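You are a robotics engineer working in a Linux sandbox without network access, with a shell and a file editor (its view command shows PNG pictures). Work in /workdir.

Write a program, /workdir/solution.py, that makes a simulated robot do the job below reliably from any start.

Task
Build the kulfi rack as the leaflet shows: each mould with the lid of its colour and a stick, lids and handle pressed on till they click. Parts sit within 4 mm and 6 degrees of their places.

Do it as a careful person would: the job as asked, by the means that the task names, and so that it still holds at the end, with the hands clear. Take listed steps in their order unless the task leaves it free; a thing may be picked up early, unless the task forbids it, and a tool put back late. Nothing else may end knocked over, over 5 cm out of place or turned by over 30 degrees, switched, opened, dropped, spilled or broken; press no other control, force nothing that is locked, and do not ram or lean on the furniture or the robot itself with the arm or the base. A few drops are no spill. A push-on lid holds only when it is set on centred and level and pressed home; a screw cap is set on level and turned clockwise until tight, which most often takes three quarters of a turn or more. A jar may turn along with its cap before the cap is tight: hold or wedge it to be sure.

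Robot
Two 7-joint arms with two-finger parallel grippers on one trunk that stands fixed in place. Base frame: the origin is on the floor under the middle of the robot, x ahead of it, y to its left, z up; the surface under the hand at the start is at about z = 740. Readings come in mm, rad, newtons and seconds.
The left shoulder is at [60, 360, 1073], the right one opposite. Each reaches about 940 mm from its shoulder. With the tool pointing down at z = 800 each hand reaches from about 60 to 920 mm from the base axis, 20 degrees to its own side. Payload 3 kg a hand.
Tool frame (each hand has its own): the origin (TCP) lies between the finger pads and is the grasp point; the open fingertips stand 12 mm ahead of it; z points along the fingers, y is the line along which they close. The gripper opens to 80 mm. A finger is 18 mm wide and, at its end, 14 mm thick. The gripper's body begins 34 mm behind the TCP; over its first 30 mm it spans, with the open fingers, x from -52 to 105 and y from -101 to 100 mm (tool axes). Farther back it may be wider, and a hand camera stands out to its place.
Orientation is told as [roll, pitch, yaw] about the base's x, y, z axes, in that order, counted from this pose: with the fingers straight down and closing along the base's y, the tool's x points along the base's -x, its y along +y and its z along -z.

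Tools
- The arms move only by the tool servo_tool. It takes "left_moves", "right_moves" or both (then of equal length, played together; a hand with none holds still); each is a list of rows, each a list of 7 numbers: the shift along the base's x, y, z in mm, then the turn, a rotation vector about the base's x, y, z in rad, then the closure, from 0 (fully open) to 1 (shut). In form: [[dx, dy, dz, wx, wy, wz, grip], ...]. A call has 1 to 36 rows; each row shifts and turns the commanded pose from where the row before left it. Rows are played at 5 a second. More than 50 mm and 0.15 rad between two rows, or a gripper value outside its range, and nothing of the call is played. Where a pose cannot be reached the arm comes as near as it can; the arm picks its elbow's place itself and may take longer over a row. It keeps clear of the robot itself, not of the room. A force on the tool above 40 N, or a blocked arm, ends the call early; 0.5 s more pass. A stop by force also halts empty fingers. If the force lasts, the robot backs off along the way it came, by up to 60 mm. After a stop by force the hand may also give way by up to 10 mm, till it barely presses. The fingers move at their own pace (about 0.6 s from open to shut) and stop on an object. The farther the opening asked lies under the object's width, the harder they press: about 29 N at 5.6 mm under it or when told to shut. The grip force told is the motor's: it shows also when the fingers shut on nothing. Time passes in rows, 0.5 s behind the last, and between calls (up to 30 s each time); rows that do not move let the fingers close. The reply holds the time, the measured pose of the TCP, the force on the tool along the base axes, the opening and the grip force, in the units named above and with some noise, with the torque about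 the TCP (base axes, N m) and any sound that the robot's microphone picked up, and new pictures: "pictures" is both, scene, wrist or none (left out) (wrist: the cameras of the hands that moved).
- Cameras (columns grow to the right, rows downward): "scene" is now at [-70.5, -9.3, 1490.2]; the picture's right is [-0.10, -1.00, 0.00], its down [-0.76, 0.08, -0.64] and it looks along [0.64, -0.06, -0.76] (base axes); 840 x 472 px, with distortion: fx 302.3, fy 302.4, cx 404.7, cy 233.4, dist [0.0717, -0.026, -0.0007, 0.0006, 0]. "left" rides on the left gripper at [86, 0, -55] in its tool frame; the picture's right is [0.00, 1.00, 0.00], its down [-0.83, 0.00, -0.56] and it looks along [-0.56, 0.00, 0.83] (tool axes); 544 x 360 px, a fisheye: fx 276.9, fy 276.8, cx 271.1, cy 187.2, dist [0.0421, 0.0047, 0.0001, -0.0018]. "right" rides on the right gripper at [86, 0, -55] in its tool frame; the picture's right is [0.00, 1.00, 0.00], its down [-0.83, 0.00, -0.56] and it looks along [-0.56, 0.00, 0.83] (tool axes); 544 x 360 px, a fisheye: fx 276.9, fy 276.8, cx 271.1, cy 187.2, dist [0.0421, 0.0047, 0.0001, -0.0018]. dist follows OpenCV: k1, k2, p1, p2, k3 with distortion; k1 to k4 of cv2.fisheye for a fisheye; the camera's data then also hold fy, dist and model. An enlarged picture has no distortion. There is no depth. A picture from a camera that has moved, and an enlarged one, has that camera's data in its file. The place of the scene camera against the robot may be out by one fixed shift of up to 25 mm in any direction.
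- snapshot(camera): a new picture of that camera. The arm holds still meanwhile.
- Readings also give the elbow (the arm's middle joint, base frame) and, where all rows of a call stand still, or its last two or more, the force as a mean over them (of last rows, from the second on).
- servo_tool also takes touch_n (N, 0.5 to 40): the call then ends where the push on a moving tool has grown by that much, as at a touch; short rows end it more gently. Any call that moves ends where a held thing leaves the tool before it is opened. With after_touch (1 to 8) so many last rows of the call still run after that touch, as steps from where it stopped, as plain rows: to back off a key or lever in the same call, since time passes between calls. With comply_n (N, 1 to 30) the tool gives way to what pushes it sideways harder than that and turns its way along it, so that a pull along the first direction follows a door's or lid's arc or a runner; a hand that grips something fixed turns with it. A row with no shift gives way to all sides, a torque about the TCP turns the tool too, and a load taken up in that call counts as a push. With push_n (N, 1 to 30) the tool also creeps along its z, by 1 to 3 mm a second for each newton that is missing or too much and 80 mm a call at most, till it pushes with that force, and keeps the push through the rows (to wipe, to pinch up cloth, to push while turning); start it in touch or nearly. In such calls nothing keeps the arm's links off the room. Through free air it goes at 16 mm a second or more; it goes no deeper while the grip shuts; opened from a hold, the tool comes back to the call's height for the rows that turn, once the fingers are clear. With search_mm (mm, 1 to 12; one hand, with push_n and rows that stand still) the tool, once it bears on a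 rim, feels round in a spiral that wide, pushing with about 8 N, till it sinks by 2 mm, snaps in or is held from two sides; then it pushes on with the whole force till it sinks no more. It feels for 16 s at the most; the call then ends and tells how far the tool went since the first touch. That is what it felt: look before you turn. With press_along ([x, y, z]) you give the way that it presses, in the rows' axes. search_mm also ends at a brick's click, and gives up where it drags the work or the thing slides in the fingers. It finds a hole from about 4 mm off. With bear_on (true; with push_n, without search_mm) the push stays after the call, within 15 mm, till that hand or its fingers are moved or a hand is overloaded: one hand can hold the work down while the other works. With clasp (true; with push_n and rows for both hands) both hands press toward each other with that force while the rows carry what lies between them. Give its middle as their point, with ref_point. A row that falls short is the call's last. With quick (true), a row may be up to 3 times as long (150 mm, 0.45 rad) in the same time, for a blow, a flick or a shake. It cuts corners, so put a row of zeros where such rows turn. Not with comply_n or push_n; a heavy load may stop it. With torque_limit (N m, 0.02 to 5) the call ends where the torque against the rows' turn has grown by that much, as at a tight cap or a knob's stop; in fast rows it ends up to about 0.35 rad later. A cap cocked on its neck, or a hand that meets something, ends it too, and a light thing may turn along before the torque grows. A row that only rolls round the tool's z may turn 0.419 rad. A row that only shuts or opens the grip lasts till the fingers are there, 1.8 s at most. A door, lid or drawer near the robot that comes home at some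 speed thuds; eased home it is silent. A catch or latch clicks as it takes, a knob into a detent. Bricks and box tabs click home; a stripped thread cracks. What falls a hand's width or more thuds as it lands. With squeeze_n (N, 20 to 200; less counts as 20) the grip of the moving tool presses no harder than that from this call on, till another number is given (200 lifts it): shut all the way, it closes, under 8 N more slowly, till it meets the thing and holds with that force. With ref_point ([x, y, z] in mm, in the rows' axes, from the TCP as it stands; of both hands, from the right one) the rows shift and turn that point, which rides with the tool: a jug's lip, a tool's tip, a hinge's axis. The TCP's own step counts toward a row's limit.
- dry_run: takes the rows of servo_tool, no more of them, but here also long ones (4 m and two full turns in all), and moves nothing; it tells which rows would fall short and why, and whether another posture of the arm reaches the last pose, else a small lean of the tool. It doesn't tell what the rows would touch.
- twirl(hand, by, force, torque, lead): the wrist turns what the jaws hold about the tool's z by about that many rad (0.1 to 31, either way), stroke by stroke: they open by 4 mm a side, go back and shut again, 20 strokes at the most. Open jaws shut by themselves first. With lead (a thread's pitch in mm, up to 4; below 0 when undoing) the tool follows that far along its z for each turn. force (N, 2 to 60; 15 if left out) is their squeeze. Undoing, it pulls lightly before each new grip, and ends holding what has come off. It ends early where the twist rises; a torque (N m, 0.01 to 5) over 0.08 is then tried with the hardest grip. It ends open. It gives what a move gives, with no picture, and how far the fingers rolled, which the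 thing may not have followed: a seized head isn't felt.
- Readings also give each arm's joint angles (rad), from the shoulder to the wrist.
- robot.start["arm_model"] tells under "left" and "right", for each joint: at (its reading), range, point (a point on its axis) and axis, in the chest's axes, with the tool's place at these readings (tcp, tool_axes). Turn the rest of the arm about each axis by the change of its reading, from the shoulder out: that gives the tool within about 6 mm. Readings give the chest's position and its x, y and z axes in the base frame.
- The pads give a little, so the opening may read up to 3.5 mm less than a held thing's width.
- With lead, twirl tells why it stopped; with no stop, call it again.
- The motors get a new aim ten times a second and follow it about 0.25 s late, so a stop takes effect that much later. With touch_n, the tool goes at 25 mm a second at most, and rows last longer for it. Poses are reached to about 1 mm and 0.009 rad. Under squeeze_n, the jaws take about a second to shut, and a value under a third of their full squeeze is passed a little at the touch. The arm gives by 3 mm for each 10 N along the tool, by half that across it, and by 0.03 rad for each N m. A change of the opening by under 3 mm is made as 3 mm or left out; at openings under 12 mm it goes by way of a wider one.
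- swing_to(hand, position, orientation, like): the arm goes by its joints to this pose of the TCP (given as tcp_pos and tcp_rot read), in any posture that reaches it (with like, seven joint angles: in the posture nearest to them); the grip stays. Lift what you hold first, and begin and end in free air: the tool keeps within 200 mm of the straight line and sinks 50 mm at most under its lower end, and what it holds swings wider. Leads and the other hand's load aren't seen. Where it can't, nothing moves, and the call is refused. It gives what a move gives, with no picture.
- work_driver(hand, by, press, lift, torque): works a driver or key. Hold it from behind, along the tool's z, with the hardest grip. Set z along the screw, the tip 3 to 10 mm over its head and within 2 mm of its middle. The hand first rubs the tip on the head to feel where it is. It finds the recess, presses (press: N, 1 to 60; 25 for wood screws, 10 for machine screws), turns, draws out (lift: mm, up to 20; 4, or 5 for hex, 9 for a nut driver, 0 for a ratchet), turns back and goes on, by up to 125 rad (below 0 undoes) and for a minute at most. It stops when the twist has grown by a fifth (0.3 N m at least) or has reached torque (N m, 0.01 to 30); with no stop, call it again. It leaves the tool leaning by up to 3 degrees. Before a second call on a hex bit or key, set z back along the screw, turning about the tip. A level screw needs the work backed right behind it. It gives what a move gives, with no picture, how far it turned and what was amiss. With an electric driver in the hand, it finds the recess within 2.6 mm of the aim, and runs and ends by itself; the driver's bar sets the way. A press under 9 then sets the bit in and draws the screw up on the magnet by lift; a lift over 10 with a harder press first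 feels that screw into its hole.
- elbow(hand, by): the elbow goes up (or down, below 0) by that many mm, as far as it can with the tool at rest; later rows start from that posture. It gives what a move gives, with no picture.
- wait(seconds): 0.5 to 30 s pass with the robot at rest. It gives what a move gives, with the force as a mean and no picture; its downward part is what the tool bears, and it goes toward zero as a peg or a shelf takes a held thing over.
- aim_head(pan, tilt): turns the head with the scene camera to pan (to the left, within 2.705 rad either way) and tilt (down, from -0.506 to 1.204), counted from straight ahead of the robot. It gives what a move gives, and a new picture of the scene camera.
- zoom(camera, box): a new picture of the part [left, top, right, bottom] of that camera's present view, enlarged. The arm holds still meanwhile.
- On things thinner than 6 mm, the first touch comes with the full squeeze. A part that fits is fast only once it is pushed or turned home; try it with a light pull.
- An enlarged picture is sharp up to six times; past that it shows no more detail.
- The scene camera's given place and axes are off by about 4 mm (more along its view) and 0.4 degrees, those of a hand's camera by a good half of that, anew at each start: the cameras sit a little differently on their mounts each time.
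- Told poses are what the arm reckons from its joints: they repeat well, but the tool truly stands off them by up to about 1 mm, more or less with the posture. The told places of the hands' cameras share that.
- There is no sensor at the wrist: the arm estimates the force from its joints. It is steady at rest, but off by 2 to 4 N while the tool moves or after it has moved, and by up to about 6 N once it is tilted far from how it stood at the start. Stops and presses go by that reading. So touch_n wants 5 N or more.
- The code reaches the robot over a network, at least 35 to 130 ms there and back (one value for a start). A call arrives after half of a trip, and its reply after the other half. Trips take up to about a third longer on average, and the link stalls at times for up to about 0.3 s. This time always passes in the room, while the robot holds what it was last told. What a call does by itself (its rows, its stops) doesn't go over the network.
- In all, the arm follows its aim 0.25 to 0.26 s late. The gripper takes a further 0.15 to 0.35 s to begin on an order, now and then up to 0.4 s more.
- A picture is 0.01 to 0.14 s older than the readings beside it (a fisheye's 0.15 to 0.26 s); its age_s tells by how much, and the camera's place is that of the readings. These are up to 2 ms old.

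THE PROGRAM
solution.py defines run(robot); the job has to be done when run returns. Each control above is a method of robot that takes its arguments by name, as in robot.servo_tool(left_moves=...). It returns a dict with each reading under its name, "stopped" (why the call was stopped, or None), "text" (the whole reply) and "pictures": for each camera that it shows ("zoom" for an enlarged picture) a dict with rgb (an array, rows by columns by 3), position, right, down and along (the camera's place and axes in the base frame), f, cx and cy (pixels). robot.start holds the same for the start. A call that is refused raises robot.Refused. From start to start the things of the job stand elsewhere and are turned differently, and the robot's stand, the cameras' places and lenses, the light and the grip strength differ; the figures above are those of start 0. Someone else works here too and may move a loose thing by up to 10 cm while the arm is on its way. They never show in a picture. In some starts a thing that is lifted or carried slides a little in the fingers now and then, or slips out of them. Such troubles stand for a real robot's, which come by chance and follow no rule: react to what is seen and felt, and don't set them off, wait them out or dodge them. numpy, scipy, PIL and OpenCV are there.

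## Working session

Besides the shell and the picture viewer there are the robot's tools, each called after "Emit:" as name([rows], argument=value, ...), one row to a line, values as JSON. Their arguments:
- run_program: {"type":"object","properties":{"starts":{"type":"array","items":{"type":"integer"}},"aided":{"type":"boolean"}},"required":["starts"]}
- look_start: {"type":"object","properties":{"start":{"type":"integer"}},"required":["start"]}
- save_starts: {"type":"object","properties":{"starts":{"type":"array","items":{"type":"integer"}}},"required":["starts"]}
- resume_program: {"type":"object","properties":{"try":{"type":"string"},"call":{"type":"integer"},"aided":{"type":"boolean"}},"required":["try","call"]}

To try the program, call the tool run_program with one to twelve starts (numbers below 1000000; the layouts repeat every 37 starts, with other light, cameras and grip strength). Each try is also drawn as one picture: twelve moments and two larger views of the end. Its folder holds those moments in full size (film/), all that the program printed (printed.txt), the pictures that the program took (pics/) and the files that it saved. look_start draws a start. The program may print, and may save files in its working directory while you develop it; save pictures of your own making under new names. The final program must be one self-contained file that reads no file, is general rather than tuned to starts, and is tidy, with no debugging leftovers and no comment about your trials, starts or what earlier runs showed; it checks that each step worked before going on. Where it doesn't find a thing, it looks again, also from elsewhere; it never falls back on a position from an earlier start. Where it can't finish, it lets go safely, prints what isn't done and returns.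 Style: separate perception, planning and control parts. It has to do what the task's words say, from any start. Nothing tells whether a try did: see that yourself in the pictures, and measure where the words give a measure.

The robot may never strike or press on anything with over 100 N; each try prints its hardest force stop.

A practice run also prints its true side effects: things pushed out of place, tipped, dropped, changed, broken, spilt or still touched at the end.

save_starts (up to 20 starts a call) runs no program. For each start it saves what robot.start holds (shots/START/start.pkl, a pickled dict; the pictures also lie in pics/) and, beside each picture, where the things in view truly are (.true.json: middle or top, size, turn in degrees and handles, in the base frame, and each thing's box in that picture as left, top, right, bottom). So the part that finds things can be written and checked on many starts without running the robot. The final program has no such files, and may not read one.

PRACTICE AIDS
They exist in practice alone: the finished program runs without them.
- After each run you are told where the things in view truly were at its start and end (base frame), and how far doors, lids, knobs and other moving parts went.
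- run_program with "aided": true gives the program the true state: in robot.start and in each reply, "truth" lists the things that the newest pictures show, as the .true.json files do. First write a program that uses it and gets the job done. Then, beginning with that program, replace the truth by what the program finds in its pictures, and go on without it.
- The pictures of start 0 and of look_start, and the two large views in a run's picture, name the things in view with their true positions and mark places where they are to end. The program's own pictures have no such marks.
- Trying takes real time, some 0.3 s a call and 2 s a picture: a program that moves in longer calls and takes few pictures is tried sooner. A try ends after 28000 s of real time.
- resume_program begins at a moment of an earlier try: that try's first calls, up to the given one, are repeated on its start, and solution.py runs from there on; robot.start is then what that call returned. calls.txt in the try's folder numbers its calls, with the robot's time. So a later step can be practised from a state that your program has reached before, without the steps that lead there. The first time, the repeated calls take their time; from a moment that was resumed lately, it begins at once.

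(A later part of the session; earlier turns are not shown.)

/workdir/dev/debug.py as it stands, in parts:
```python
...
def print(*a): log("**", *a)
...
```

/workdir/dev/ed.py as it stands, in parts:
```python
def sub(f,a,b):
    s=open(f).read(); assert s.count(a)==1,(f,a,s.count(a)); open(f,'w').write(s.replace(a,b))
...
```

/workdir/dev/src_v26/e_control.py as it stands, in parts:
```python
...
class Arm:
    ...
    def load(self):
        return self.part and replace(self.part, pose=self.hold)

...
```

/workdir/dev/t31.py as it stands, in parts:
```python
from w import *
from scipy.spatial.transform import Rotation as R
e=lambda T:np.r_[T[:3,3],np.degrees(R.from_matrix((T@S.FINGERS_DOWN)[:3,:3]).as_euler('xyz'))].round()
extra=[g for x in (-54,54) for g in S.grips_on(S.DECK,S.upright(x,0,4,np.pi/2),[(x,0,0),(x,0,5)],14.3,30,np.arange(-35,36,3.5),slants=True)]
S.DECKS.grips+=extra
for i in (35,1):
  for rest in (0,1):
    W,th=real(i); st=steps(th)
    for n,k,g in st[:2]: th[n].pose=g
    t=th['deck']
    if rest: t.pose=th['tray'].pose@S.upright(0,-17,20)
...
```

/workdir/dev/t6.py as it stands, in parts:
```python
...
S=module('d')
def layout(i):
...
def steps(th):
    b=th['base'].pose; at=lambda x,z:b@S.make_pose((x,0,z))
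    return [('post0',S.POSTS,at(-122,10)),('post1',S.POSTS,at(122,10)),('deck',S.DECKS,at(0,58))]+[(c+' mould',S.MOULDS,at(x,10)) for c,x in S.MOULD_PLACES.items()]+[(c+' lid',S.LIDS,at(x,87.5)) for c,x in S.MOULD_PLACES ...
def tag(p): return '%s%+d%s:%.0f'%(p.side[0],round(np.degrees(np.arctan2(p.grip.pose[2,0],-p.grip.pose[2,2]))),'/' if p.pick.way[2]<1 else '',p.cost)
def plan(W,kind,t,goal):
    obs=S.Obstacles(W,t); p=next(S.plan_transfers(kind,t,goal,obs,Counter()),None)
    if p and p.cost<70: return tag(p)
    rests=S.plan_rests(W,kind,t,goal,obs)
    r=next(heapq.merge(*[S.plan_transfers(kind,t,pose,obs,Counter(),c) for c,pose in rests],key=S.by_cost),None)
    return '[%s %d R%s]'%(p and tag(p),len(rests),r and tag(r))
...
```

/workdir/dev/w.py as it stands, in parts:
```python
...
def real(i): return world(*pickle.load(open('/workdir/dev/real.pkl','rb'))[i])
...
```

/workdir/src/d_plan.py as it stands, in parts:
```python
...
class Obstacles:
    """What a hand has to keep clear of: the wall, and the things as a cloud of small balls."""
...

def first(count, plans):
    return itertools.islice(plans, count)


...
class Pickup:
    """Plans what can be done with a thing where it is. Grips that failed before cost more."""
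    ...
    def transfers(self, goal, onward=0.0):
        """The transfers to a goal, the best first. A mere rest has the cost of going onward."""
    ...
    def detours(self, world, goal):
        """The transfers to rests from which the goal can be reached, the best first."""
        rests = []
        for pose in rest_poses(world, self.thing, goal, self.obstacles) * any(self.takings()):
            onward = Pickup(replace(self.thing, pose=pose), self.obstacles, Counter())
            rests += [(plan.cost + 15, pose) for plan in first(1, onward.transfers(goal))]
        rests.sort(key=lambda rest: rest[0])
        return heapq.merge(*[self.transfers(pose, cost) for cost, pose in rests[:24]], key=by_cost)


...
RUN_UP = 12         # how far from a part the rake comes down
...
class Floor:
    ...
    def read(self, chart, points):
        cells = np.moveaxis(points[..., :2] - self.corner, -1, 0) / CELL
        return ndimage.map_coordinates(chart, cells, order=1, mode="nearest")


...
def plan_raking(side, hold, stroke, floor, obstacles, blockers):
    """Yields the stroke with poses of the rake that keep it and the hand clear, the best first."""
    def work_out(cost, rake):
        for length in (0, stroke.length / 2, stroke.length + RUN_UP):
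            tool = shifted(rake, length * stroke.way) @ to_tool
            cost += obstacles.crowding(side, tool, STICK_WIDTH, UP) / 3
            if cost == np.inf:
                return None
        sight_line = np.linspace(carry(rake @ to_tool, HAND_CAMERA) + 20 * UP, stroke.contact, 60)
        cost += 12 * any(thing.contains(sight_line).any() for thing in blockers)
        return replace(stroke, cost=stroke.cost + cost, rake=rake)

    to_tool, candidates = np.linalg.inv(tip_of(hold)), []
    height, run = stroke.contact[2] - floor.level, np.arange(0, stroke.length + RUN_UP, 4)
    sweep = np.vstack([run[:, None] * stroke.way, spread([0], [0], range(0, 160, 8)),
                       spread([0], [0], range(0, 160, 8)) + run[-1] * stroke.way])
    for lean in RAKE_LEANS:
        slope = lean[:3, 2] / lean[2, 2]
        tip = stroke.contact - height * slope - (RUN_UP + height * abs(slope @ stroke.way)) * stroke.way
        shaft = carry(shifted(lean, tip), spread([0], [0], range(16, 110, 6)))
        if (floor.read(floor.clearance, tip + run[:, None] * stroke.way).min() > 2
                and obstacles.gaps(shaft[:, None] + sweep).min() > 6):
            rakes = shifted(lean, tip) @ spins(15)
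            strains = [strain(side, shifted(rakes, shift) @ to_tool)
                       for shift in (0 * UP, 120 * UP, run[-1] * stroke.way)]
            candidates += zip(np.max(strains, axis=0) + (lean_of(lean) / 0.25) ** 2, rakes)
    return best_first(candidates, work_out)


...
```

```bash
cd /workdir; cat src/b_fit.py; cat dev/debug.py dev/x_drop.py dev/w.py dev/ed.py
```

```text
# ======================================================================================
# Perception: measuring a part by its edges
# ======================================================================================

# Colours as (middle and half width of the hue in degrees), saturation range, value range.
PAINTS = {
    "orange": ((30, 16), (0.64, 2), (0.3, 2)), "green": ((103, 52), (0.26, 2), (0.18, 2)),
    "pink": ((347, 24), (0.17, 0.66), (0.35, 2)), "purple": ((285, 36), (0.2, 2), (0.15, 2)),
    "red": ((2, 13), (0.58, 2), (0.25, 2)), "pale": ((0, 999), (-1, 0.27), (0.36, 2)),
    "black": ((0, 999), (-1, 2), (-1, 0.25)), "straw": ((38, 22), (0.25, 0.75), (0.25, 2))}
DIRECTIONS = 12
RAY_STEPS = np.r_[np.geomspace(0.4, 20, 20), np.arange(24, 330, 4.0)]


class View:
    """A picture, the camera that took it and the fingers before that camera.

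    The correction mends the told pose of the camera.
    """

    def __init__(self, picture, correction=np.eye(4), fingers=()):
        self.picture, self.fingers = picture, fingers
        self.rgb = np.asarray(picture["rgb"], np.float32)
        self.told = make_pose(picture["position"])
        axes = np.array([picture[axis] for axis in ("right", "down", "along")]).T
        self.told[:3, :3] = Rotation.from_matrix(axes).as_matrix()
        self.pose = self.told @ correction
        self._evidence, self._smooth, self._paint = {}, {}, {}

    @property
    def eye(self):
        return self.pose[:3, 3]

    def project(self, points):
        picture, model = self.picture, self.picture.get("model")
        x, y, z = np.moveaxis(inside_frame(self.pose, points), -1, 0)
        z = np.maximum(z, 1.0)
        x, y = x / z, y / z
        if model == "fisheye":
            radius = np.hypot(x, y) + 1e-9
            angle = np.arctan(radius)
            gain = angle * np.polyval([*picture["dist"][::-1], 1], angle ** 2) / radius
            x, y = x * gain, y * gain
        elif model is not None:
            k1, k2, p1, p2, k3 = picture["dist"]
            r2 = np.minimum(x * x + y * y, 3.0)
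            gain = 1 + k1 * r2 + k2 * r2 ** 2 + k3 * r2 ** 3
            x, y = (x * gain + 2 * p1 * x * y + p2 * (r2 + 2 * x * x),
                    y * gain + p1 * (r2 + 2 * y * y) + 2 * p2 * x * y)
        return np.stack([picture["f"] * x + picture["cx"] - 0.5,
                         picture.get("fy", picture["f"]) * y + picture["cy"] - 0.5], -1)

    def shows(self, pixels, border=3):
        height, width = self.rgb.shape[:2]
        return ((pixels >= border) & (pixels < (width - border, height - border))).all(-1)

    def scale(self, points):
        """Pixels per mm at these points."""
        return self.picture["f"] / np.linalg.norm(points - self.eye, axis=-1)

    def rays_from(self, points):
        """Points along the way from each of these points to the camera."""
        lengths = np.linalg.norm(self.eye - points, axis=1, keepdims=True)
        shares = np.minimum(RAY_STEPS[RAY_STEPS < lengths.max()] / lengths, 1)
        return points[:, None] + shares[..., None] * (self.eye - points)[:, None]

    def smooth(self, sigma):
        if sigma not in self._smooth:
            self._smooth[sigma] = cv2.GaussianBlur(self.rgb, (0, 0), sigma)
        return self._smooth[sigma]

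    def paint(self, name):
        """A map, from 0 to 1, of how well each pixel has the named colour."""
        if name not in self._paint:
            hsv = cv2.cvtColor(self.smooth(0.8) / 255, cv2.COLOR_RGB2HSV)
            hue, saturation, value = cv2.split(hsv)
            (middle, width), *bands = PAINTS[name]
            share = np.clip((width - abs((hue - middle + 180) % 360 - 180)) / 8 + 0.5, 0, 1)
            for channel, (low, high) in zip((saturation, value), bands):
                share *= np.clip(np.minimum(channel - low, high - channel) / 0.1 + 0.5, 0, 1)
            if name == "straw":
                share *= self.thin_lines()
            self._paint[name] = share
        return self._paint[name]

    def thin_lines(self):
        """A map, from 0 to 1, of the thin things that are brighter than what lies round them."""
        green = self.smooth(0.8)[..., 1]
        size = 2 * int(5 * self.picture["f"] / (self.eye[2] - TABLE)) + 3
        ground = cv2.morphologyEx(green, cv2.MORPH_OPEN, np.ones((size, size), np.uint8))
        return np.clip(((green + 1) / (ground + 1) - 1.04) / 0.12, 0, 1)

    def evidence(self, shrink):
        """For each direction a map, from 0 to 1, of how clearly an edge faces that way."""
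        if shrink not in self._evidence:
            small = cv2.resize(self.rgb, None, fx=1 / shrink, fy=1 / shrink,
                               interpolation=cv2.INTER_AREA)
            gy, gx = np.gradient(cv2.GaussianBlur(small, (0, 0), 0.8), axis=(0, 1))
            xx, xy, yy = (gx * gx).sum(-1), (gx * gy).sum(-1), (gy * gy).sum(-1)
            maps = []
            for a in np.arange(DIRECTIONS) * np.pi / DIRECTIONS:
                c, s = float(np.cos(a)), float(np.sin(a))
                across = np.maximum(c * c * xx + 2 * c * s * xy + s * s * yy, 0)
                maps.append(across / (across + 6 * (xx + yy - across) + 60))
            self._evidence[shrink] = np.array(maps)
        return self._evidence[shrink]


def visible_edges(view, thing, others):
    """Those edge points of a thing that the view shows, with their normals in the picture."""
    points, tangents = thing.shape.edges(inside_frame(thing.pose, view.eye))
    world = carry(thing.pose, points)
    pixels = view.project(world)
    along = unit(view.project(carry(thing.pose, points + 0.2 * tangents)) - pixels)
    rays = view.rays_from(world)
    seen = view.shows(pixels)
    for blocker in [thing, *others, *view.fingers]:
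        seen[seen] = ~blocker.contains(rays[seen]).any(1)
    return points[seen], along[seen] @ np.array([[0, 1.0], [-1, 0]])


@dataclass
class Matches:
    """Edge points of a shape, and where a view shows an edge next to each of them."""
    view: View
    points: np.ndarray
    normals: np.ndarray
    pixels: np.ndarray
    weights: np.ndarray
    scale: np.ndarray

    def misses(self, pose):
        """How far, in mm, each point lies beside its edge if the shape has this pose."""
        off = self.view.project(carry(pose, self.points)) - self.pixels
        return (off * self.normals).sum(1) / self.scale

    def extent(self, spacing):
        """How many points there are, if those that crowd together in the view count as one."""
        apart = np.linalg.norm(self.pixels[:, None] - self.pixels, axis=-1) / self.scale / spacing
        return np.sum(1 / np.exp(-apart ** 2).sum(1))


def match_edges(view, pose, points, normals, reach):
    """Looks for the nearest clear edge within reach (mm) across each edge point."""
    world = carry(pose, points)
    pixels, scale = view.project(world), view.scale(world)
    span = max(2.5, reach * np.median(scale))
    offsets = np.linspace(-1.5 * span, 1.5 * span, 2 * int(min(3 * span, 24)) + 1)
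    step = offsets[1] - offsets[0]
    image = view.smooth(0.8 if step < 0.9 else 1.5)
    beside = normals[:, ::-1] * (1, -1)
    profiles = 0
    for side in (-1.5, 0, 1.5):
        grid = (pixels + side * beside)[:, None] + offsets[:, None] * normals[:, None]
        profiles += cv2.remap(image, grid.astype(np.float32), None, cv2.INTER_CUBIC,
                              borderMode=cv2.BORDER_REPLICATE) / 3
    slope = np.linalg.norm(np.gradient(profiles, step, axis=1), axis=2)
    before, here, after = slope[:, :-2], slope[:, 1:-1], slope[:, 2:]
    merit = ((here >= before) & (here > after)) * np.sqrt(here)
    merit *= np.exp(-(offsets[1:-1] / span) ** 2)
    best = np.arange(len(points)), merit.argmax(1)
    bend = np.minimum(before[best] - 2 * here[best] + after[best], -1e-6)
    offset = offsets[1:-1][best[1]] + step * np.clip((before[best] - after[best]) / bend / 2, -1, 1)
    weights = (merit[best] > 0) * here[best] ** 2 / (here[best] ** 2 + 3.5 ** 2)
    return Matches(view, points, normals, pixels + offset[:, None] * normals, weights, scale)


def solve(residuals, sigmas, start, tolerance):
    """The parameters that make the residuals small, outliers aside, and stay near zero."""
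    sigmas = np.asarray(sigmas, float)

    def robust(scaled):
        misses, weights = residuals(scaled * sigmas)
        damped = misses / np.sqrt(1 + (misses / tolerance) ** 2)
        return np.r_[weights * damped / 0.7, scaled]

    return least_squares(robust, start / sigmas, method="lm", max_nfev=120).x * sigmas


@dataclass
class Freedom:
    """How a thing may lie off its assumed pose: shifts along and turns about a frame's axes.

    The whole of each range is searched; each sigma tells how far off it is expected to be.
    """
    frame: np.ndarray
    ranges: tuple
    sigmas: tuple

    def move(self, pose, by):
        return self.frame @ make_pose(by[:3], by[3:]) @ np.linalg.inv(self.frame) @ pose


@dataclass
class Fit:
    """A pose for a thing. The quality is the share of its edges that were found there.

    The extent tells how much of the pictures these edges take up.
    """
    pose: np.ndarray
    quality: float = 0.0
    extent: float = 0.0

    @property
    def support(self):
        """How much more edge it explains than chance would."""
        return (self.quality - 0.25) * self.extent


def edge_evidence(view, world, normals, step):
    """For each of many placings of the edge points, the evidence for them in a view."""
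    shrink = max(1, round(0.7 * step * float(view.scale(world[len(world) // 2, 0]))))
    maps = view.evidence(shrink)
    cells = np.rint((view.project(world) + 0.5) / shrink - 0.5).astype(int)
    cells = np.clip(cells, 0, (maps.shape[2] - 1, maps.shape[1] - 1))
    facing = np.rint(np.arctan2(normals[:, 1], normals[:, 0]) / np.pi * DIRECTIONS).astype(int)
    return maps[facing % DIRECTIONS, cells[..., 1], cells[..., 0]]


def scan(views, thing, freedom, edges, count):
    """Tries the whole range of the freedom coarsely; gives the best few offsets, and the step."""
    to_frame = np.linalg.inv(freedom.frame) @ thing.pose
    local = carry(to_frame, np.vstack([points for points, _ in edges]))
    ranges = np.array(freedom.ranges, float)
    levers = np.r_[1, 1, 1, [np.linalg.norm(np.cross(a, local), axis=1).mean() for a in np.eye(3)]]
    step = max(0.8, 1 / min(float(view.scale(thing.middle)) for view in views))
    while np.prod(2 * np.ceil(ranges * levers / step) + 1) > 16000:
        step *= 1.15
    counts = np.ceil(ranges * levers / step).astype(int)
    axes = [np.linspace(-r, r, 2 * n + 1) for r, n in zip(ranges, counts)]
    offsets = np.stack(np.meshgrid(*axes, indexing="ij"), -1).reshape(-1, 6)
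    turns = Rotation.from_rotvec(offsets[:, 3:]).as_matrix().transpose(0, 2, 1)
    some, evidence = slice(None, None, max(1, len(local) // 130)), []
    for view, (points, normals) in zip(views, edges):
        if len(points):
            moved = carry(to_frame, points[some]) @ turns + offsets[:, None, :3]
            evidence.append(edge_evidence(view, carry(freedom.frame, moved), normals[some], step))
    score = np.hstack(evidence).mean(1) - 0.01 * ((offsets / freedom.sigmas) ** 2).sum(1)
    grid = score.reshape(2 * counts + 1)
    peaks = np.flatnonzero(grid == ndimage.maximum_filter(grid, np.where(counts > 0, 5, 1)))
    return offsets[peaks[np.argsort(-score[peaks])[:count]]], step


def refine(views, thing, freedom, others, offset, step):
    """Draws a thing onto the edges near it; gives its offset and the fit."""
    for turn, reach in enumerate((2 * step, 1.4 * step, step, 0.6, 0.5)):
        pose = freedom.move(thing.pose, offset)
        if turn % 2 == 0:
            edges = [visible_edges(view, replace(thing, pose=pose), others) for view in views]
        matches = [match_edges(view, pose, points, normals, reach)
                   for view, (points, normals) in zip(views, edges) if len(points) > 5]
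        if not matches:
            return offset, Fit(pose)
        weights = np.concatenate([match.weights for match in matches])
        tolerance = max(0.5 * reach, 0.7 / np.median(matches[0].scale))

        def residuals(by):
            moved = freedom.move(thing.pose, by)
            return np.concatenate([match.misses(moved) for match in matches]), weights

        offset = solve(residuals, freedom.sigmas, offset, tolerance)
    quality = np.mean(weights * np.exp(-0.5 * (residuals(offset)[0] / tolerance) ** 2))
    extent = sum(match.extent(thing.shape.spacing) for match in matches)
    return offset, Fit(freedom.move(thing.pose, offset), quality, extent)


def measure(views, thing, freedom, others=(), tries=3):
    """Fits a thing to the views, in which the other things may hide some of it."""
    edges = [visible_edges(view, thing, others) for view in views]
    if max(len(points) for points, _ in edges) < 12:
        return Fit(thing.pose)
    starts, step = scan(views, thing, freedom, edges, tries)
    offsets, fits = zip(*[refine(views, thing, freedom, others, start, step) for start in starts])
    doubts = 0.01 * np.sum((np.array(offsets) / freedom.sigmas) ** 2, axis=1)
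    supports = np.array([fit.support for fit in fits]) / max(1, *[fit.extent for fit in fits])
    return fits[np.argmax(supports - doubts)]


def calibrate(sightings, level):
    """The camera correction that makes all sightings of the deck agree, and the deck's pose.

    Each sighting is a view and the deck's pose as measured in it. The deck lies at that level.
    """
    ends = np.array([(x, 0, 5) for x in PIN_PLACES])
    seen = [inside_frame(view.pose, carry(pose, ends)) for view, pose in sightings]
    first = sightings[0][1]

    def unpack(p):
        return (make_pose(p[:3], p[3:6]),
                upright(first[0, 3] + p[6], first[1, 3] + p[7], level, yaw_of(first) + p[8]))

    def residuals(p):
        correction, pose = unpack(p)
        misses = [carry(view.told @ correction, points) - carry(pose, ends)
                  for (view, _), points in zip(sightings, seen)]
        return np.ravel(misses), 1.4

    offset = np.zeros(9)
    for tolerance in (20.0, 1.5):
        offset = solve(residuals, (2, 2, 4, 0.004, 0.004, 0.004, 30, 30, 1), offset, tolerance)
    return unpack(offset)




# ---- practice logging (never part of the final program)
import builtins, json, os, pickle, time, traceback
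np.set_printoptions(precision=1, suppress=True, linewidth=200)
LOG = open("log.txt", "w"); STATE = {"t": 0, "n": 0, "truth": [], "pic": 0}
def log(*a): builtins.print("%5.0f" % STATE["t"], *a, file=LOG, flush=True)
def print(*a): log("**", *a)
JOINTS = []
class Spy:
    def __init__(s, r): s.r = r; s.start = r.start; s.Refused = r.Refused
    def __getattr__(s, name):
        def call(**k):
            out = getattr(s.r, name)(**k); STATE["n"] += 1; STATE["t"] = out.get("time_s") or STATE["t"]
            if out.get("pictures"):
                T = out.get("truth") or []; STATE["truth"] = T["things"] if isinstance(T, dict) else T
                for p in out["pictures"].values(): p["_truth"] = STATE["truth"]; p["_call"] = STATE["n"]
            extra = [l for l in out["text"].split("\n") if not l.startswith(("left_", "right_", "time_s", "chest", "head pan", "pictures", "truth", "left joints", "right joints"))]
            extra = [l.replace("the force on the tool changed by as much as was asked", "TOUCH").split("; the commanded pose")[0] for l in extra if not l.startswith("stops so far")]
            if name == "servo_tool":
                h = "left" if "left_moves" in k else "right"; JOINTS.append((STATE["n"], h, out[h + "_tcp_pos"], out[h + "_tcp_rot"], out[h + "_joint angles"], out[h + "_elbow"], out[h + "_wrist_torque"], out[h + "_finger_force"]))
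                log("   #%d" % STATE["n"], h[0], len(k[h + "_moves"]), {a: b for a, b in k.items() if "moves" not in a} or "", np.array(out[h + "_tcp_pos"]), np.degrees(out[h + "_tcp_rot"]), "F", np.array(out[h + "_wrist_force"]), "gap", out[h + "_finger_gap"], *extra)
            elif name not in ("zoom", "snapshot") and "every row is in reach" not in out["text"]: log("   #%d" % STATE["n"], name, *extra)
            return out
        return call
FITS = []
_measure = measure
def measure(views, thing, freedom, others=(), tries=3):
    fit = _measure(views, thing, freedom, others, tries)
    new = replace(thing, pose=fit.pose); key = thing.name.split()[-1]
    T = [t for t in views[0].picture.get("_truth", []) if t["name"].endswith(key) and thing.colour in t["name"]]
    mid = carry(fit.pose, (0, 0, {"post": 34, "deck": 2.5, "mould": 42.5, "lid": 9.5, "stick": 62.5, "base": 13}.get(key, 0)))
    t = min(T, key=lambda t: np.linalg.norm(t["centre"] - mid)) if T else None
    who = traceback.extract_stack()[-2].name
    log(" fit%d" % len(FITS), who, thing.name, "q%.2f" % fit.quality, "d", new.middle - thing.middle, "lean %.1f" % (lean_of(fit.pose) / DEG), "dyaw %.1f" % (wrap(yaw_of(fit.pose) - yaw_of(thing.pose)) / DEG), *(("ERR", mid - t["centre"], "tilt", t["tilt"]) if t else ()))
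    FITS.append(dict(name=thing.name, colour=thing.colour, calls=[v.picture["_call"] for v in views], cams=[v.pose for v in views], positions=[np.array(v.picture["position"]) for v in views], fs=[v.picture["f"] for v in views], cxs=[(v.picture["cx"], v.picture["cy"]) for v in views], before=thing.pose, pose=fit.pose, q=fit.quality, freedom=(freedom.frame, freedom.ranges, freedom.sigmas), truth=t,
                     others=[(o.name, o.pose) for o in others], fingers=[[(f.pose, f.gap) for f in v.fingers] for v in views],
                     riders=[(o.name, np.linalg.inv(o.carrier.pose) @ o.pose) for o in STATE["world"].things if o.carrier and o.carrier.name == thing.name and o.lost_at is None]))
    return fit
def wrap_method(cls, name, before=None, after=None):
    old = getattr(cls, name)
    def new(self, *a, **k):
        if before: before(self, *a, **k)
        out = old(self, *a, **k)
        if after: after(self, out, *a, **k)
        return out
    setattr(cls, name, new)
def tag(p): return "%s%+d%s:%.0f%s" % (p.side[0], round(np.degrees(np.arctan2(p.grip.pose[2, 0], -p.grip.pose[2, 2]))), "/" if p.pick.way[2] < 1 else "", p.cost, " ASIDE %s" % p.goal[:3, 3] if p.aside else "")
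wrap_method(Builder, "build", before=lambda s: STATE.update(world=s.world, builder=s))
wrap_method(Builder, "choose", after=lambda s, out, seats: log("STEP", out[0].name, tag(out[1]), out[1].thing.middle))
wrap_method(Observer, "locate", before=lambda s, t, e: log("** locate", t.name, t.lost_at), after=lambda s, out, t, e: log("** located", t.name, out, t.middle, "lean %.0f" % (lean_of(t.pose) / DEG)))
wrap_method(Observer, "calibrate", after=lambda s, out, side, deck: log("CAL", side, s.crew.arms[side].correction[:3, 3], Rotation.from_matrix(s.crew.arms[side].correction[:3, :3]).as_rotvec() / DEG, "head", s.head.shift))
wrap_method(Crew, "untwist", before=lambda s: log("** untwist", s.arm.side, np.degrees(s.arm.joints)))
_run = run
def run(robot):
    t0 = time.time()
    try: _run(Spy(robot))
    except Exception: log("** CRASH", traceback.format_exc()); builtins.print(traceback.format_exc()[-700:])
    pickle.dump(FITS, open("fits.pkl", "wb")); pickle.dump(JOINTS, open("joints.pkl", "wb")); log("real %.0f s" % (time.time() - t0)); LOG.close()
    builtins.print(*[l[:110] for l in open("log.txt").read().splitlines() if "**" in l][-6:], sep="\n")


# ---- practice only: drops on purpose, to test the recovery
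RNG = np.random.default_rng(int(time.time() * 1000) % 2 ** 31)
CHANCE = {"post": .4, "deck": .3, "mould": .45, "lid": .45, "stick": .45, "handle": .6}
DROP = {"left": None, "count": Counter()}
def _armed(self, out, thing, grip, spin):
    DROP["left"] = None
    if RNG.uniform() < CHANCE[thing.name.split()[-1]] and DROP["count"][thing] < 1:
        DROP["left"] = RNG.uniform()
wrap_method(Arm, "grasp", after=_armed)
_play = Arm.play
def play(self, poses, **options):
    if self.part and DROP["left"] is not None and not options and len(poses) > 3:
        first = self.way_out is not None
        if first and DROP["left"] > .25: return _play(self, poses, **options)
        k = int(len(poses) * (.5 + 2 * DROP["left"] if first else (DROP["left"] - .25) / .75))
        DROP["left"] = None; DROP["count"][self.part] += 1; thing = self.part
        poses = poses[:k + 3]
        if len(poses) > 30: _play(self, poses[:-30]); poses = poses[-30:]
        rows = self.rows(poses)
        for r in rows[self.side + "_moves"][-4:]: r[6] = 1 - (self.grip.width + 5) / 80
        self.read(self.robot.servo_tool(**rows)); self.aim = self.pose
        self.robot.wait(seconds=1)
        self.read(self.robot.servo_tool(**self.rows([self.aim] * 3)))
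        log("** DROPPED", thing.name, self.carried.middle, "gap", self.gap)
        self.check_grip("")
        return _play(self, [poses[-1]])
    return _play(self, poses, **options)
Arm.play = play
def _where(self, out, t, e):
    key = t.name.split()[-1]; B = np.linalg.inv(self.world.all_of(BASE)[0].pose)
    T = [u for u in STATE["truth"] if u["name"].endswith(key) and t.colour in u["name"]]
    u = min(T, key=lambda u: np.linalg.norm(u["centre"] - t.middle)) if T else None
    L = B @ t.pose
    log("** LANDED", t.name, out, carry(B, t.middle), "lean %.0f" % (lean_of(t.pose) / DEG), "dir %.0f" % (np.degrees(np.arctan2(L[1, 2], L[0, 2])) % 180), *(("TRUE", carry(B, u["centre"]), u["tilt"]) if u else ()))
    WORLDS.append([(o.name, o.pose) for o in self.world.things] + [self.world.things.index(t)])
    pickle.dump(WORLDS, open("worlds.pkl", "wb"))
WORLDS = []
wrap_method(Observer, "locate", after=_where)
def build(self):
    STATE.update(world=self.world, builder=self)
    self.observer.survey()
    self.steps = leaflet_steps(self.world)
    while seats := self.due_seats():
        live = [seat for seat in seats if seat.patience > 0 and seat.ready]
        if not live:
            log("** SKIP", [s.name for s in seats])
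            self.steps = [[s for s in step if s not in seats] for step in self.steps]
            continue
        self.attempt(live)
Builder.build = build
_choose = Builder.choose
def choose(self, seats):
    try: return _choose(self, seats)
    except Setback:
        for s in seats: s.patience = 0
        raise
Builder.choose = choose
_run2 = run
def run(robot):
    builtins_print, builtins.print = builtins.print, (lambda *a, **k: builtins_print(*a, **k) if "file" in k else None)
    _run2(robot)
    builtins.print = builtins_print
# worlds rebuilt from the surveys of earlier runs
from t6 import *
import pickle,os
SH={'base':S.BASE,'post':S.POST,'deck':S.DECK,'mould':S.MOULD,'lid':S.LID,'stick':S.STICK,'tray':S.TRAY,'handle':S.HANDLE,'holder':S.HOLDER,'leaflet':S.LEAFLET}
def surveyed(r):
    d='/workdir/runs/'+r; F=pickle.load(open(d+'/fits.pkl','rb'))
    cal=[l for l in open(d+'/log.txt') if ' CAL ' in l][-1]; sh=np.array(cal.split('head [')[1].split(']')[0].split(),float)
    f=next(f for f in F if f['name']=='post'); P=list(f['others'])+[('post',f['before'])]
    zs=sorted(glob.glob(d+'/pics/0[01]*_zoom.png'))[:3]
    v=S.View(load(zs[2])); v.pose=S.shifted(v.told,sh)
    return P,S.find_wall(v,dict(P)['leaflet'])
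def world(P,wall):
    W=S.World(); th={}
    for n,p in P:
        k=n.split()[-1]; name=k+str(sum(q.startswith(k) for q in th)) if k in('post','stick') else n
        th[name]=W.add(n,SH[k],p.copy(),n.split()[0] if k in('mould','lid') else '')
    W.add('prop',S.LEAFLET_PROP,th['leaflet'].pose); W.wall=wall; W.mark_out(); return W,th
def real(i): return world(*pickle.load(open('/workdir/dev/real.pkl','rb'))[i])
if __name__=='__main__':
    D={}
    for d in sorted(glob.glob('/workdir/runs/0[2-9][0-9]_start*')):
        r=d.split('/')[-1]
        if r<'023': continue
        try:
            P,wall=surveyed(r)
            if len(P)==20: D[int(r.split('start')[1])%37]=P,wall
        except Exception as e: print(r,repr(e))
    pickle.dump(D,open('real.pkl','wb')); print(sorted(D))
def sub(f,a,b):
    s=open(f).read(); assert s.count(a)==1,(f,a,s.count(a)); open(f,'w').write(s.replace(a,b))
A,B,C,D,E,F,G=['/workdir/src/'+n+'.py' for n in('a_geometry','b_fit','c_find','d_plan','e_control','f_watch','g_job')]
```

```bash
cd /workdir/dev; cat t6.py; echo -----; cat t23.py; echo -----; cat t26.py; ls; python3 - <<'E'
import pickle; print(sorted(pickle.load(open('real.pkl','rb'))))
E
```

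```text
from util import *
import time, itertools, heapq
from collections import Counter
S=module('d')
def layout(i):
    T=[]
    for c in('scene','left','right'):
        U=json.load(open(f'/workdir/shots/{i}/pics/000_{c}.true.json')); U=U['things'] if isinstance(U,dict) else U
        T+=[u for u in U if not any(u['centre']==t['centre'] for t in T)]
    W=S.World(); th={}
    for t in T:
        n=t['name']; c=t['centre']; z=t['foot_top_z'][0]; y=np.radians(t['yaw']); k=n.split()[-1]
        sh={'base':S.BASE,'post':S.POST,'deck':S.DECK,'mould':S.MOULD,'lid':S.LID,'stick':S.STICK}[k]
        P=S.upright(c[0],c[1],z,y)
        if k in('base','deck'): P=S.facing_away(P)
        name=n.split()[0]+' '+k if k in('mould','lid') else k+str(sum(q.startswith(k) for q in th)) if k in('post','stick') else k
        th[name]=W.add(name,sh,P,n.split()[0] if k in('mould','lid') else '')
    tray=S.raised(th['deck'].pose,-20); th['tray']=W.add('tray',S.TRAY,tray); th['handle']=W.add('handle',S.HANDLE,tray@S.make_pose(S.HANDLE_STAND))
    st=[t for t in W.things if t.shape is S.STICK]; po=[t for t in W.things if t.shape is S.POST]
    if len(po)==2 and st:
        a,b=po[0].pose[:3,3],po[1].pose[:3,3]; H=S.upright(*(a+b)[:2]/2,740,np.arctan2(*(b-a)[1::-1]))
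        if S.inside_frame(H,st[0].pose[:3,3])[1]<0: H=H@S.upright(0,0,0,np.pi)
        th['holder']=W.add('holder',S.HOLDER,H)
    L=np.array(json.load(open('/workdir/dev/leaf37.json'))[str(i)])
    th['leaflet']=W.add('leaflet',S.LEAFLET,L); W.add('prop',S.LEAFLET_PROP,L); W.wall=L@S.make_pose((0,222 if i in (13,33) else 190,0),(np.pi/2,0,0))
    W.mark_out(); return W,th
def steps(th):
    b=th['base'].pose; at=lambda x,z:b@S.make_pose((x,0,z))
    return [('post0',S.POSTS,at(-122,10)),('post1',S.POSTS,at(122,10)),('deck',S.DECKS,at(0,58))]+[(c+' mould',S.MOULDS,at(x,10)) for c,x in S.MOULD_PLACES.items()]+[(c+' lid',S.LIDS,at(x,87.5)) for c,x in S.MOULD_PLACES.items()]+[('stick%d'%k,S.STICKS,at(x,15)) for k,x in enumerate(S.MOULD_PLACES.values())]+[('handle',S.HANDLES,at(0,63))]
def tag(p): return '%s%+d%s:%.0f'%(p.side[0],round(np.degrees(np.arctan2(p.grip.pose[2,0],-p.grip.pose[2,2]))),'/' if p.pick.way[2]<1 else '',p.cost)
def plan(W,kind,t,goal):
    obs=S.Obstacles(W,t); p=next(S.plan_transfers(kind,t,goal,obs,Counter()),None)
    if p and p.cost<70: return tag(p)
    rests=S.plan_rests(W,kind,t,goal,obs)
    r=next(heapq.merge(*[S.plan_transfers(kind,t,pose,obs,Counter(),c) for c,pose in rests],key=S.by_cost),None)
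    return '[%s %d R%s]'%(p and tag(p),len(rests),r and tag(r))
if __name__=='__main__':
  for i in map(int,sys.argv[1:]):
    try: W,th=layout(i)
    except KeyError as e: print(i,'missing',e); continue
    t0=time.time(); out=[]
    for n,kind,goal in steps(th):
        if n not in th: out.append('?'); continue
        out.append(plan(W,kind,th[n],goal)); th[n].pose=goal
    print(i,' '.join(out),'%.0fs'%(time.time()-t0),flush=True)
-----
# coverage of picks for dropped parts
from t6 import *
import pickle
def cases(key,n,seed=0):
    rng=np.random.default_rng(seed); out=0
    while out<n:
        i=int(rng.integers(37))
        try: W,th=layout(i)
        except KeyError: continue
        st=[s for s in steps(th)]
        if any(s[0] not in th for s in st): continue
        ks=[k for k,s in enumerate(st) if key in s[0]]; k=int(rng.choice(ks)); name,kind,goal=st[k]
        for m,kd,g in st[:k]: th[m].pose=g
        t=th[name]
        if key=='stick':   # the others are used first
            for m,kd,g in st[k+1:15]: th[m].pose=st[k][2]; k+=1
            goal=st[14][2]
        stance={'post':S.POST_LYING,'deck':S.DECK_FLAT,'mould':S.MOULD_LYING,'lid':[S.LID_FLAT,S.LID_OVERTURNED][out%2],'stick':S.STICK_LYING,'handle':S.HANDLE_LYING}[key]
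        obs=S.Obstacles(W,t); u=rng.uniform(); c=t.middle*(1-u)+goal[:3,3]*u
        for _ in range(300):
            p=c[:2]+rng.normal(0,50,2); pose=S.upright(*p,0,rng.uniform(0,2*np.pi))@stance.rest
            there=S.replace(t,pose=pose); b=there.balls(); col=np.vstack([b[:,:3]+(0,0,z) for z in range(0,60,4)])
            if (obs.tree.query(b[:,:3])[0]-b[:,3]).min()>2 and not any(o.contains(col).any() for o in W.others(t)) and W.overhang(there.middle)<25: break
        else: continue
        t.pose=pose; out+=1
        yield i,W,th,t,kind,goal,obs
def best_pick(kind,t,obs):
    cand=sorted([(S.spun_tools(sd,kind,t.pose,g.pose)[0].min(),k,sd,g) for sd in S.SIDES for k,g in enumerate(kind.grips)],key=lambda c:c[:2])
    best=None
    for c,k,sd,g in cand:
        if c==np.inf or (best and (best.cost<c or best.cost<25)): break
        p=next(S.plan_picks(sd,kind,g,t.pose,obs),None)
        if p and (not best or p.cost<best.cost): best=p
    return best
if __name__=='__main__':
  for key in sys.argv[2:]:
    t0=time.time(); C=[]; bad=[]
    for i,W,th,t,kind,goal,obs in cases(key,int(sys.argv[1])):
        p=best_pick(kind,t,obs); C.append(p.cost if p else np.inf)
        if not p: 
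            L=np.linalg.inv(th['base'].pose)@t.pose; m=S.carry(L,t.shape.middle); bad.append('%d(%.0f,%.0f,%.0f)'%(i,m[0],m[1],np.degrees(np.arctan2(L[1,2],L[0,2]))%180))
    C=np.array(C); print(key,'none %.2f  >60 %.2f  median %.0f'%(np.mean(C==np.inf),np.mean(C>60),np.median(C)),'%.0fs'%(time.time()-t0),' '.join(bad[:14]),flush=True)
-----
from t6 import *
ims=[]
LF=json.load(open('/workdir/dev/leaf37.json'))
for i in map(int,sys.argv[1:]):
    L=np.array(LF[str(i)])
    v=S.View(load(f'/workdir/shots/{i}/pics/000_scene.png'))
    ys,xs=np.meshgrid(np.arange(350,-450,-2.4),np.arange(-600,600,2.4),indexing='ij')
    P=S.carry(L,np.stack([xs,ys,xs*0],-1)); uv=v.project(P).astype(np.float32)
    im=cv2.remap(v.rgb[:,:,::-1].astype(np.uint8).copy(),uv,None,cv2.INTER_LINEAR)
    im[(abs(ys-190)<1.3)&(xs//12%2==0)]=(0,0,255); im[(abs(ys)<1.3)&(abs(xs)<210)]=(255,0,0)
    cv2.putText(im,str(i),(3,14),0,0.5,(0,255,255),1)
    ims.append(im)
sheet(ims,3)
bias.py
cal.json
debug.py
dims.py
ed.py
fits.py
jt.py
last.py
leaf.json
leaf37.json
lib0.py
lib1.py
real.pkl
rect.py
scene.json
src_v1
src_v26
stats.py
t10.py
t11.py
t12.py
t13.py
t14.py
t15.py
t16.py
t17.py
t18.py
t19.py
t2.py
t20.py
t21.py
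t22.py
t23.py
t24.py
t25.py
t26.py
t27.py
t28.py
t29.py
t3.py
t30.py
t31.py
t4.py
t5.py
t6.py
t7.py
t8.py
t9.py
t_cal.py
util.py
w.py
x_35.py
x_drop.py
x_dry.py
x_post.py
x_room.py
x_skip.py
[0, 1, 2, 3, 4, 5, 6, 7, 8, 9, 10, 11, 12, 13, 14, 15, 16, 17, 19, 20, 21, 22, 23, 24, 25, 26, 33, 35, 36]
```

```bash
cd /workdir/dev; cat util.py; python3 w.py; python3 - <<'E'
from ed import *
sub(D,'''def first(count, plans):
    return itertools.islice(plans, count)''','''def at_most(count, plans):
    return itertools.islice(plans, count)''')
sub(D,'in first(1, onward','in at_most(1, onward')
sub(D,'''        tip = stroke.contact - height * slope - (RUN_UP + height * abs(slope @ stroke.way)) * stroke.way
''','''        run_up = RUN_UP + height * abs(slope @ stroke.way)
        tip = stroke.contact - height * slope - run_up * stroke.way
''')
s=open('t6.py').read()
a=s.index('def plan(W'); b=s.index("if __name__")
s=s[:a]+'''def plan(W,kind,t,goal):
    pk=S.Pickup(t,S.Obstacles(W,t),Counter()); p=next(pk.transfers(goal),None)
    if p and p.cost<70: return tag(p)
    r=next(pk.detours(W,goal),None)
    return '[%s R%s]'%(p and tag(p),r and tag(r))
'''+s[b:]
open('t6.py','w').write(s)
open('t32.py','w').write('''from w import *
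for i in map(int,sys.argv[1:]):
    try: W,th=real(i)
    except KeyError: W,th=layout(i)
    t0=time.time(); out=[]
    for n,kind,goal in steps(th):
        if n not in th: out.append('?'); continue
        out.append(plan(W,kind,th[n],goal)); th[n].pose=goal
    print(i,' '.join(out),'%.0fs'%(time.time()-t0),flush=True)
''')
E
(python3 t32.py $(seq 0 18) > /tmp/a.txt 2>&1 & python3 t32.py $(seq 19 36) > /tmp/b.txt 2>&1; wait); cat /tmp/a.txt /tmp/b.txt
```

```text
import sys, json, glob, types, numpy as np, cv2
sys.path.insert(0,'/workdir')
def source(upto='z'):
    return ''.join(open(f).read() for f in sorted(glob.glob('/workdir/src/*.py')) if f.split('/')[-1][0]<=upto)
def module(upto='z'):
    m=types.ModuleType('sol'); sys.modules['sol']=m; open('/tmp/sol.py','w').write(source(upto))
    exec(compile(source(upto),'/tmp/sol.py','exec'),m.__dict__); return m
def load(p):
    p=p[:-4] if p.endswith('.png') else p
    d=json.load(open(p+'.json')); d={k:(np.array(v) if isinstance(v,list) else v) for k,v in d.items()}
    d['rgb']=cv2.imread(p+'.png')[:,:,::-1].copy(); return d
def draw(S,view,items,k=1,text='',crop=False):
    """items: (thing, others)"""
    im=cv2.resize(view.rgb[:,:,::-1].astype(np.uint8),None,fx=k,fy=k,interpolation=cv2.INTER_CUBIC); allp=[]
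    for t,o in items:
        P,n=S.visible_edges(view,t,o)
        uv=(view.project(S.carry(t.pose,P))+0.5)*k-0.5; allp.append(uv)
        for u in uv: cv2.circle(im,(int(round(u[0]*16)),int(round(u[1]*16))),14,(255,255,0),-1,cv2.LINE_AA,4)
    if crop and len(np.vstack(allp)):
        a=np.vstack(allp); c=(a.min(0)+a.max(0))/2; h=(a.max(0)-a.min(0)).max()/2+15
        im=cv2.getRectSubPix(im,(int(2*h),int(2*h)),tuple(map(float,c)))
    if crop: im=cv2.resize(im,(crop,crop),interpolation=cv2.INTER_AREA)
    cv2.putText(im,text,(3,14),0,0.5,(0,0,0),3); cv2.putText(im,text,(3,14),0,0.5,(0,255,255),1)
    return im
def sheet(ims,cols,out='/tmp/m.png',w=None):
    if w: ims=[cv2.resize(i,(w,int(w*i.shape[0]/i.shape[1])),interpolation=cv2.INTER_AREA) for i in ims]
    h=max(i.shape[0] for i in ims); w=max(i.shape[1] for i in ims); rows=-(-len(ims)//cols)
    M=np.zeros((rows*h,cols*w,3),np.uint8)
    for n,i in enumerate(ims): M[n//cols*h:n//cols*h+i.shape[0],n%cols*w:n%cols*w+i.shape[1]]=i
    cv2.imwrite(out,M)
np.set_printoptions(precision=2,suppress=True,linewidth=170)
027_start35 FileNotFoundError(2, 'No such file or directory')
[0, 1, 2, 3, 4, 5, 6, 7, 8, 9, 10, 11, 12, 13, 14, 15, 16, 17, 19, 20, 21, 22, 23, 24, 25, 26, 27, 28, 29, 30, 31, 32, 33, 34, 35, 36]
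0 r-21:9 r-28:7 r-21/:18 r-21:6 l+0:4 l-14:5 l+0:4 r+7:3 r+0:0 r+0:1 r-7:2 r+0:0 r+0:0 r+0:0 r+0:0 r-7:3 7s
1 [None Rl-28:36] r-21:7 l-21/:36 l+28:7 l+14:3 l+7:3 r-7:2 l+0:2 r-14:3 r+0:1 r+0:1 r-14:2 r+0:1 r+0:0 r+0:0 l+7:2 26s
2 l-21:17 r-21:10 l-18/:22 l+7:2 l+21:5 l+7:3 l+21:7 l+0:2 l+0:2 r+0:1 r+0:1 l-21:6 r-14:2 r-7:1 r+0:1 l+7:2 10s
3 r-21:20 r-21:11 r-24:19 l+0:3 l+7:6 l+21:9 l+0:4 l+0:5 r+14:2 r-7:2 r+0:0 r+0:0 r+0:0 r+0:0 r+0:0 r-14:3 13s
4 r-28:12 r-21:11 r-18/:18 r-21:4 l+28:7 l+21:9 l-28:21 r-7:2 r-7:2 r+14:4 r+0:0 r+0:0 r+0:0 r+0:0 r+0:0 r-14:2 8s
5 r-21:11 r-21:8 l-21/:17 l+0:1 l+0:1 l+7:2 l+0:2 r+7:4 r+0:2 r+0:1 r+0:1 r+0:2 r+0:1 r+0:1 r+0:0 l+0:2 8s
6 l-21:16 r-21:8 r-21/:18 r+0:2 l+42:23 l+7:3 l+0:3 l+0:4 r+7:1 r-7:2 r-7:2 r+0:1 r+0:0 r+0:0 r+0:0 l+0:3 10s
7 r-28:9 r-28:8 r-21/:17 l-7:4 l+0:8 l+7:8 r-28:12 l-7:6 r+0:1 r+0:0 r+0:0 r+0:0 r+0:0 r+0:0 r+0:0 r-7:3 11s
8 r-21:12 r-21:8 r-24:19 l+0:3 l+7:7 l+7:7 l+28:12 r+7:4 r+7:2 r-7:1 r+0:0 r+0:0 r+0:0 r+0:0 r+0:0 l+0:3 10s
9 r-28:20 r-21:14 l-21/:19 l+0:3 l+14:6 l+28:7 r+0:3 l+0:2 r-7:3 r+0:1 r-21:9 l+0:3 r-7:1 r+0:1 r+0:0 l+7:2 16s
10 r-21:9 r-28:6 r-21/:16 r-21:4 l-14:5 l-14:7 r-21:7 r+28:9 r+14:3 r+7:1 r-7:1 r+0:0 r+0:0 r+0:0 r+0:0 r-14:3 7s
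11 l-21:18 r-21:8 l-14/:35 l-7:2 l+28:14 l-49:55 l+28:5 l+14:3 l+14:2 r-7:1 r-7:2 l+14:4 r-21:2 r-7:1 r+0:0 l+7:2 9s
12 r-28:11 r-21:9 r-21/:19 l-14:3 l+21:5 l+28:9 l+14:5 r-14:5 r+0:2 r+7:1 r+7:2 r-7:1 r+0:0 r+0:0 r+0:0 l+7:3 10s
13 r-21:12 r-21:9 r-18/:19 l+0:1 l+14:3 l+0:2 l+7:3 r+7:2 r+21:5 [None RNone] r-7:2 r+0:1 r+0:0 r+0:0 r+0:0 r+0:3 12s
14 r-28:10 r-28:11 r-21/:18 l+28:14 l+0:3 l-14:3 l+7:3 l+14:4 r+0:1 r+7:1 r-7:1 r-14:1 r+0:0 r+0:0 r+0:0 l+7:3 11s
15 r-28:11 r-21:8 r-21/:19 l+14:3 l+7:3 l+28:9 l+0:3 r+0:2 r+0:1 r-7:2 r-14:3 r-7:1 r+0:0 r+0:0 r+0:0 l+7:2 12s
16 l-21:14 r-21:7 l-24:17 l+7:2 l-14:4 l+14:6 l+7:3 r+7:3 r+0:1 r+0:1 r-7:1 r+0:2 r+0:1 r+0:0 r+0:0 l-7:2 10s
17 r-28:15 r-21:11 l-21/:19 l+14:3 l+14:4 l+14:4 l+0:3 r-14:3 r+0:1 r+7:1 r+0:0 r-7:2 r+0:1 r+0:0 r+0:0 l+0:2 13s
18 l-21:13 r-21:10 l-18/:20 l+7:2 l+14:5 l+28:10 l+21:6 l+0:2 r-7:2 r+0:1 l+7:20 r-21:3 r-7:1 r+0:1 r+0:0 l+7:2 15s
19 l-21:12 r-28:8 r-21/:20 l+28:5 l+7:2 l-28:5 l+0:3 l-7:4 r-7:1 r+7:2 r+0:1 r-21:2 r-7:1 r+0:0 r+0:0 l+7:2 11s
20 l-21:14 r-21:6 l-14/:20 l+21:4 l+28:8 l+0:2 l+7:3 l+0:5 l+0:3 r+0:2 r+0:1 r-7:3 r+0:2 r+0:1 r+0:1 l+7:3 9s
21 r-21:10 r-21:9 r-24:18 r-21:5 r-14:4 l+0:5 r-14:6 l+0:7 r+7:4 r+21:4 r-7:1 r+0:0 r+0:0 r+0:0 r+0:0 r-14:3 9s
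22 r-28:14 r-28:8 r-21/:17 l+0:2 l+14:4 r-21:4 l-21:9 r+7:1 r+14:4 r-7:6 r+28:7 r+0:0 r+0:0 r+0:0 r+0:0 r-14:3 8s
23 l-21:17 r-21:7 r-21/:19 l+7:3 l+14:7 l+21:6 l+0:2 l+0:3 r-14:17 r+0:1 r+14:3 l+0:2 r+0:2 r+0:1 r+0:0 l+7:4 14s
24 r-21:11 r-21:11 r-24:18 l-7:3 l+14:6 l+0:5 l+7:5 r+0:1 r+7:1 r+14:3 r-7:3 r+0:0 r+0:0 r+0:0 r+0:0 r-14:3 10s
25 r-21:9 r-28:7 r-21/:18 r-7:3 r-14:2 r+28:6 l+14:6 l-7:8 r+14:4 r+14:3 r+7:1 r+0:0 r+0:0 r+0:0 r+0:0 r-14:3 6s
26 r-28:12 r-21:6 l-21/:16 l+0:2 l+14:5 l+7:3 l+7:2 r+7:4 r+0:2 r+0:1 r+0:1 r+0:2 r+0:1 r+0:0 r+0:0 l-7:2 9s
27 l-21:11 r-21:11 r-21/:25 l-14:2 l-14:3 l+35:16 l+28:14 l-14:3 l+7:4 r+0:3 r-21:10 l-14:4 r-21:2 r-7:1 r+0:0 l+7:2 10s
28 r-28:11 r-21:7 l-24:16 l+7:1 l+14:4 l+0:1 l+7:1 r+0:3 r+0:2 r-7:5 r-7:2 r+0:3 r+0:2 r+0:1 r+0:0 l-7:2 8s
29 l-21:23 r-21:11 r-18/:25 l-7:3 l+7:8 l+21:13 l+35:26 l+14:5 r-7:2 r+0:1 r+0:1 r-21:3 r-14:1 r+0:0 r+0:0 l+7:2 13s
30 r-35:26 r-28:6 r-21/:19 l+7:4 l+21:15 l+28:15 l+7:4 r-14:4 r-7:1 r+0:1 r-7:1 r-21:2 r-7:1 r+0:0 r+0:0 l+7:2 10s
31 r-28:13 r-28:6 r-21/:20 l+7:2 l+0:2 l+35:13 l+7:2 l+0:2 l+0:1 r+0:1 r+0:1 r-14:2 r-7:1 r+0:0 r+0:0 l+7:2 7s
32 r-28:13 r-28:6 r-21/:20 l+42:43 l-28:7 l+28:7 l+28:7 r+21:5 r-7:1 r+0:1 r+0:0 r-21:2 r-7:0 r+0:0 r+0:0 r-14:3 6s
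33 r-21:21 r-21:6 l-21/:17 l+7:2 l+7:3 l+7:3 l+0:2 r-7:3 r+0:1 r-14:33 r+0:0 r-7:2 r+0:1 r+0:0 r+0:0 l-7:2 9s
34 r-21:11 r-28:14 r-24:17 l+0:2 l-14:5 l+14:6 l+7:4 r+7:2 r+0:1 r+0:1 r+0:0 r+0:1 r+0:1 r+0:0 r+0:0 r-7:2 11s
35 l-21:11 l-21:7 r-14/:54 l+0:1 l+0:2 l+0:2 l-7:2 [None RNone] l+7:1 l+0:0 l+0:1 l+0:0 l+0:0 l+0:0 l+0:0 r-14:19 10s
36 [None Rr-21:27] r-21:7 l-21/:20 l+7:2 l+28:13 l+21:7 l+28:7 l+0:2 r-7:1 r-7:5 r+0:1 r-14:2 r+0:1 r+0:0 r+0:0 l+7:2 30s
```

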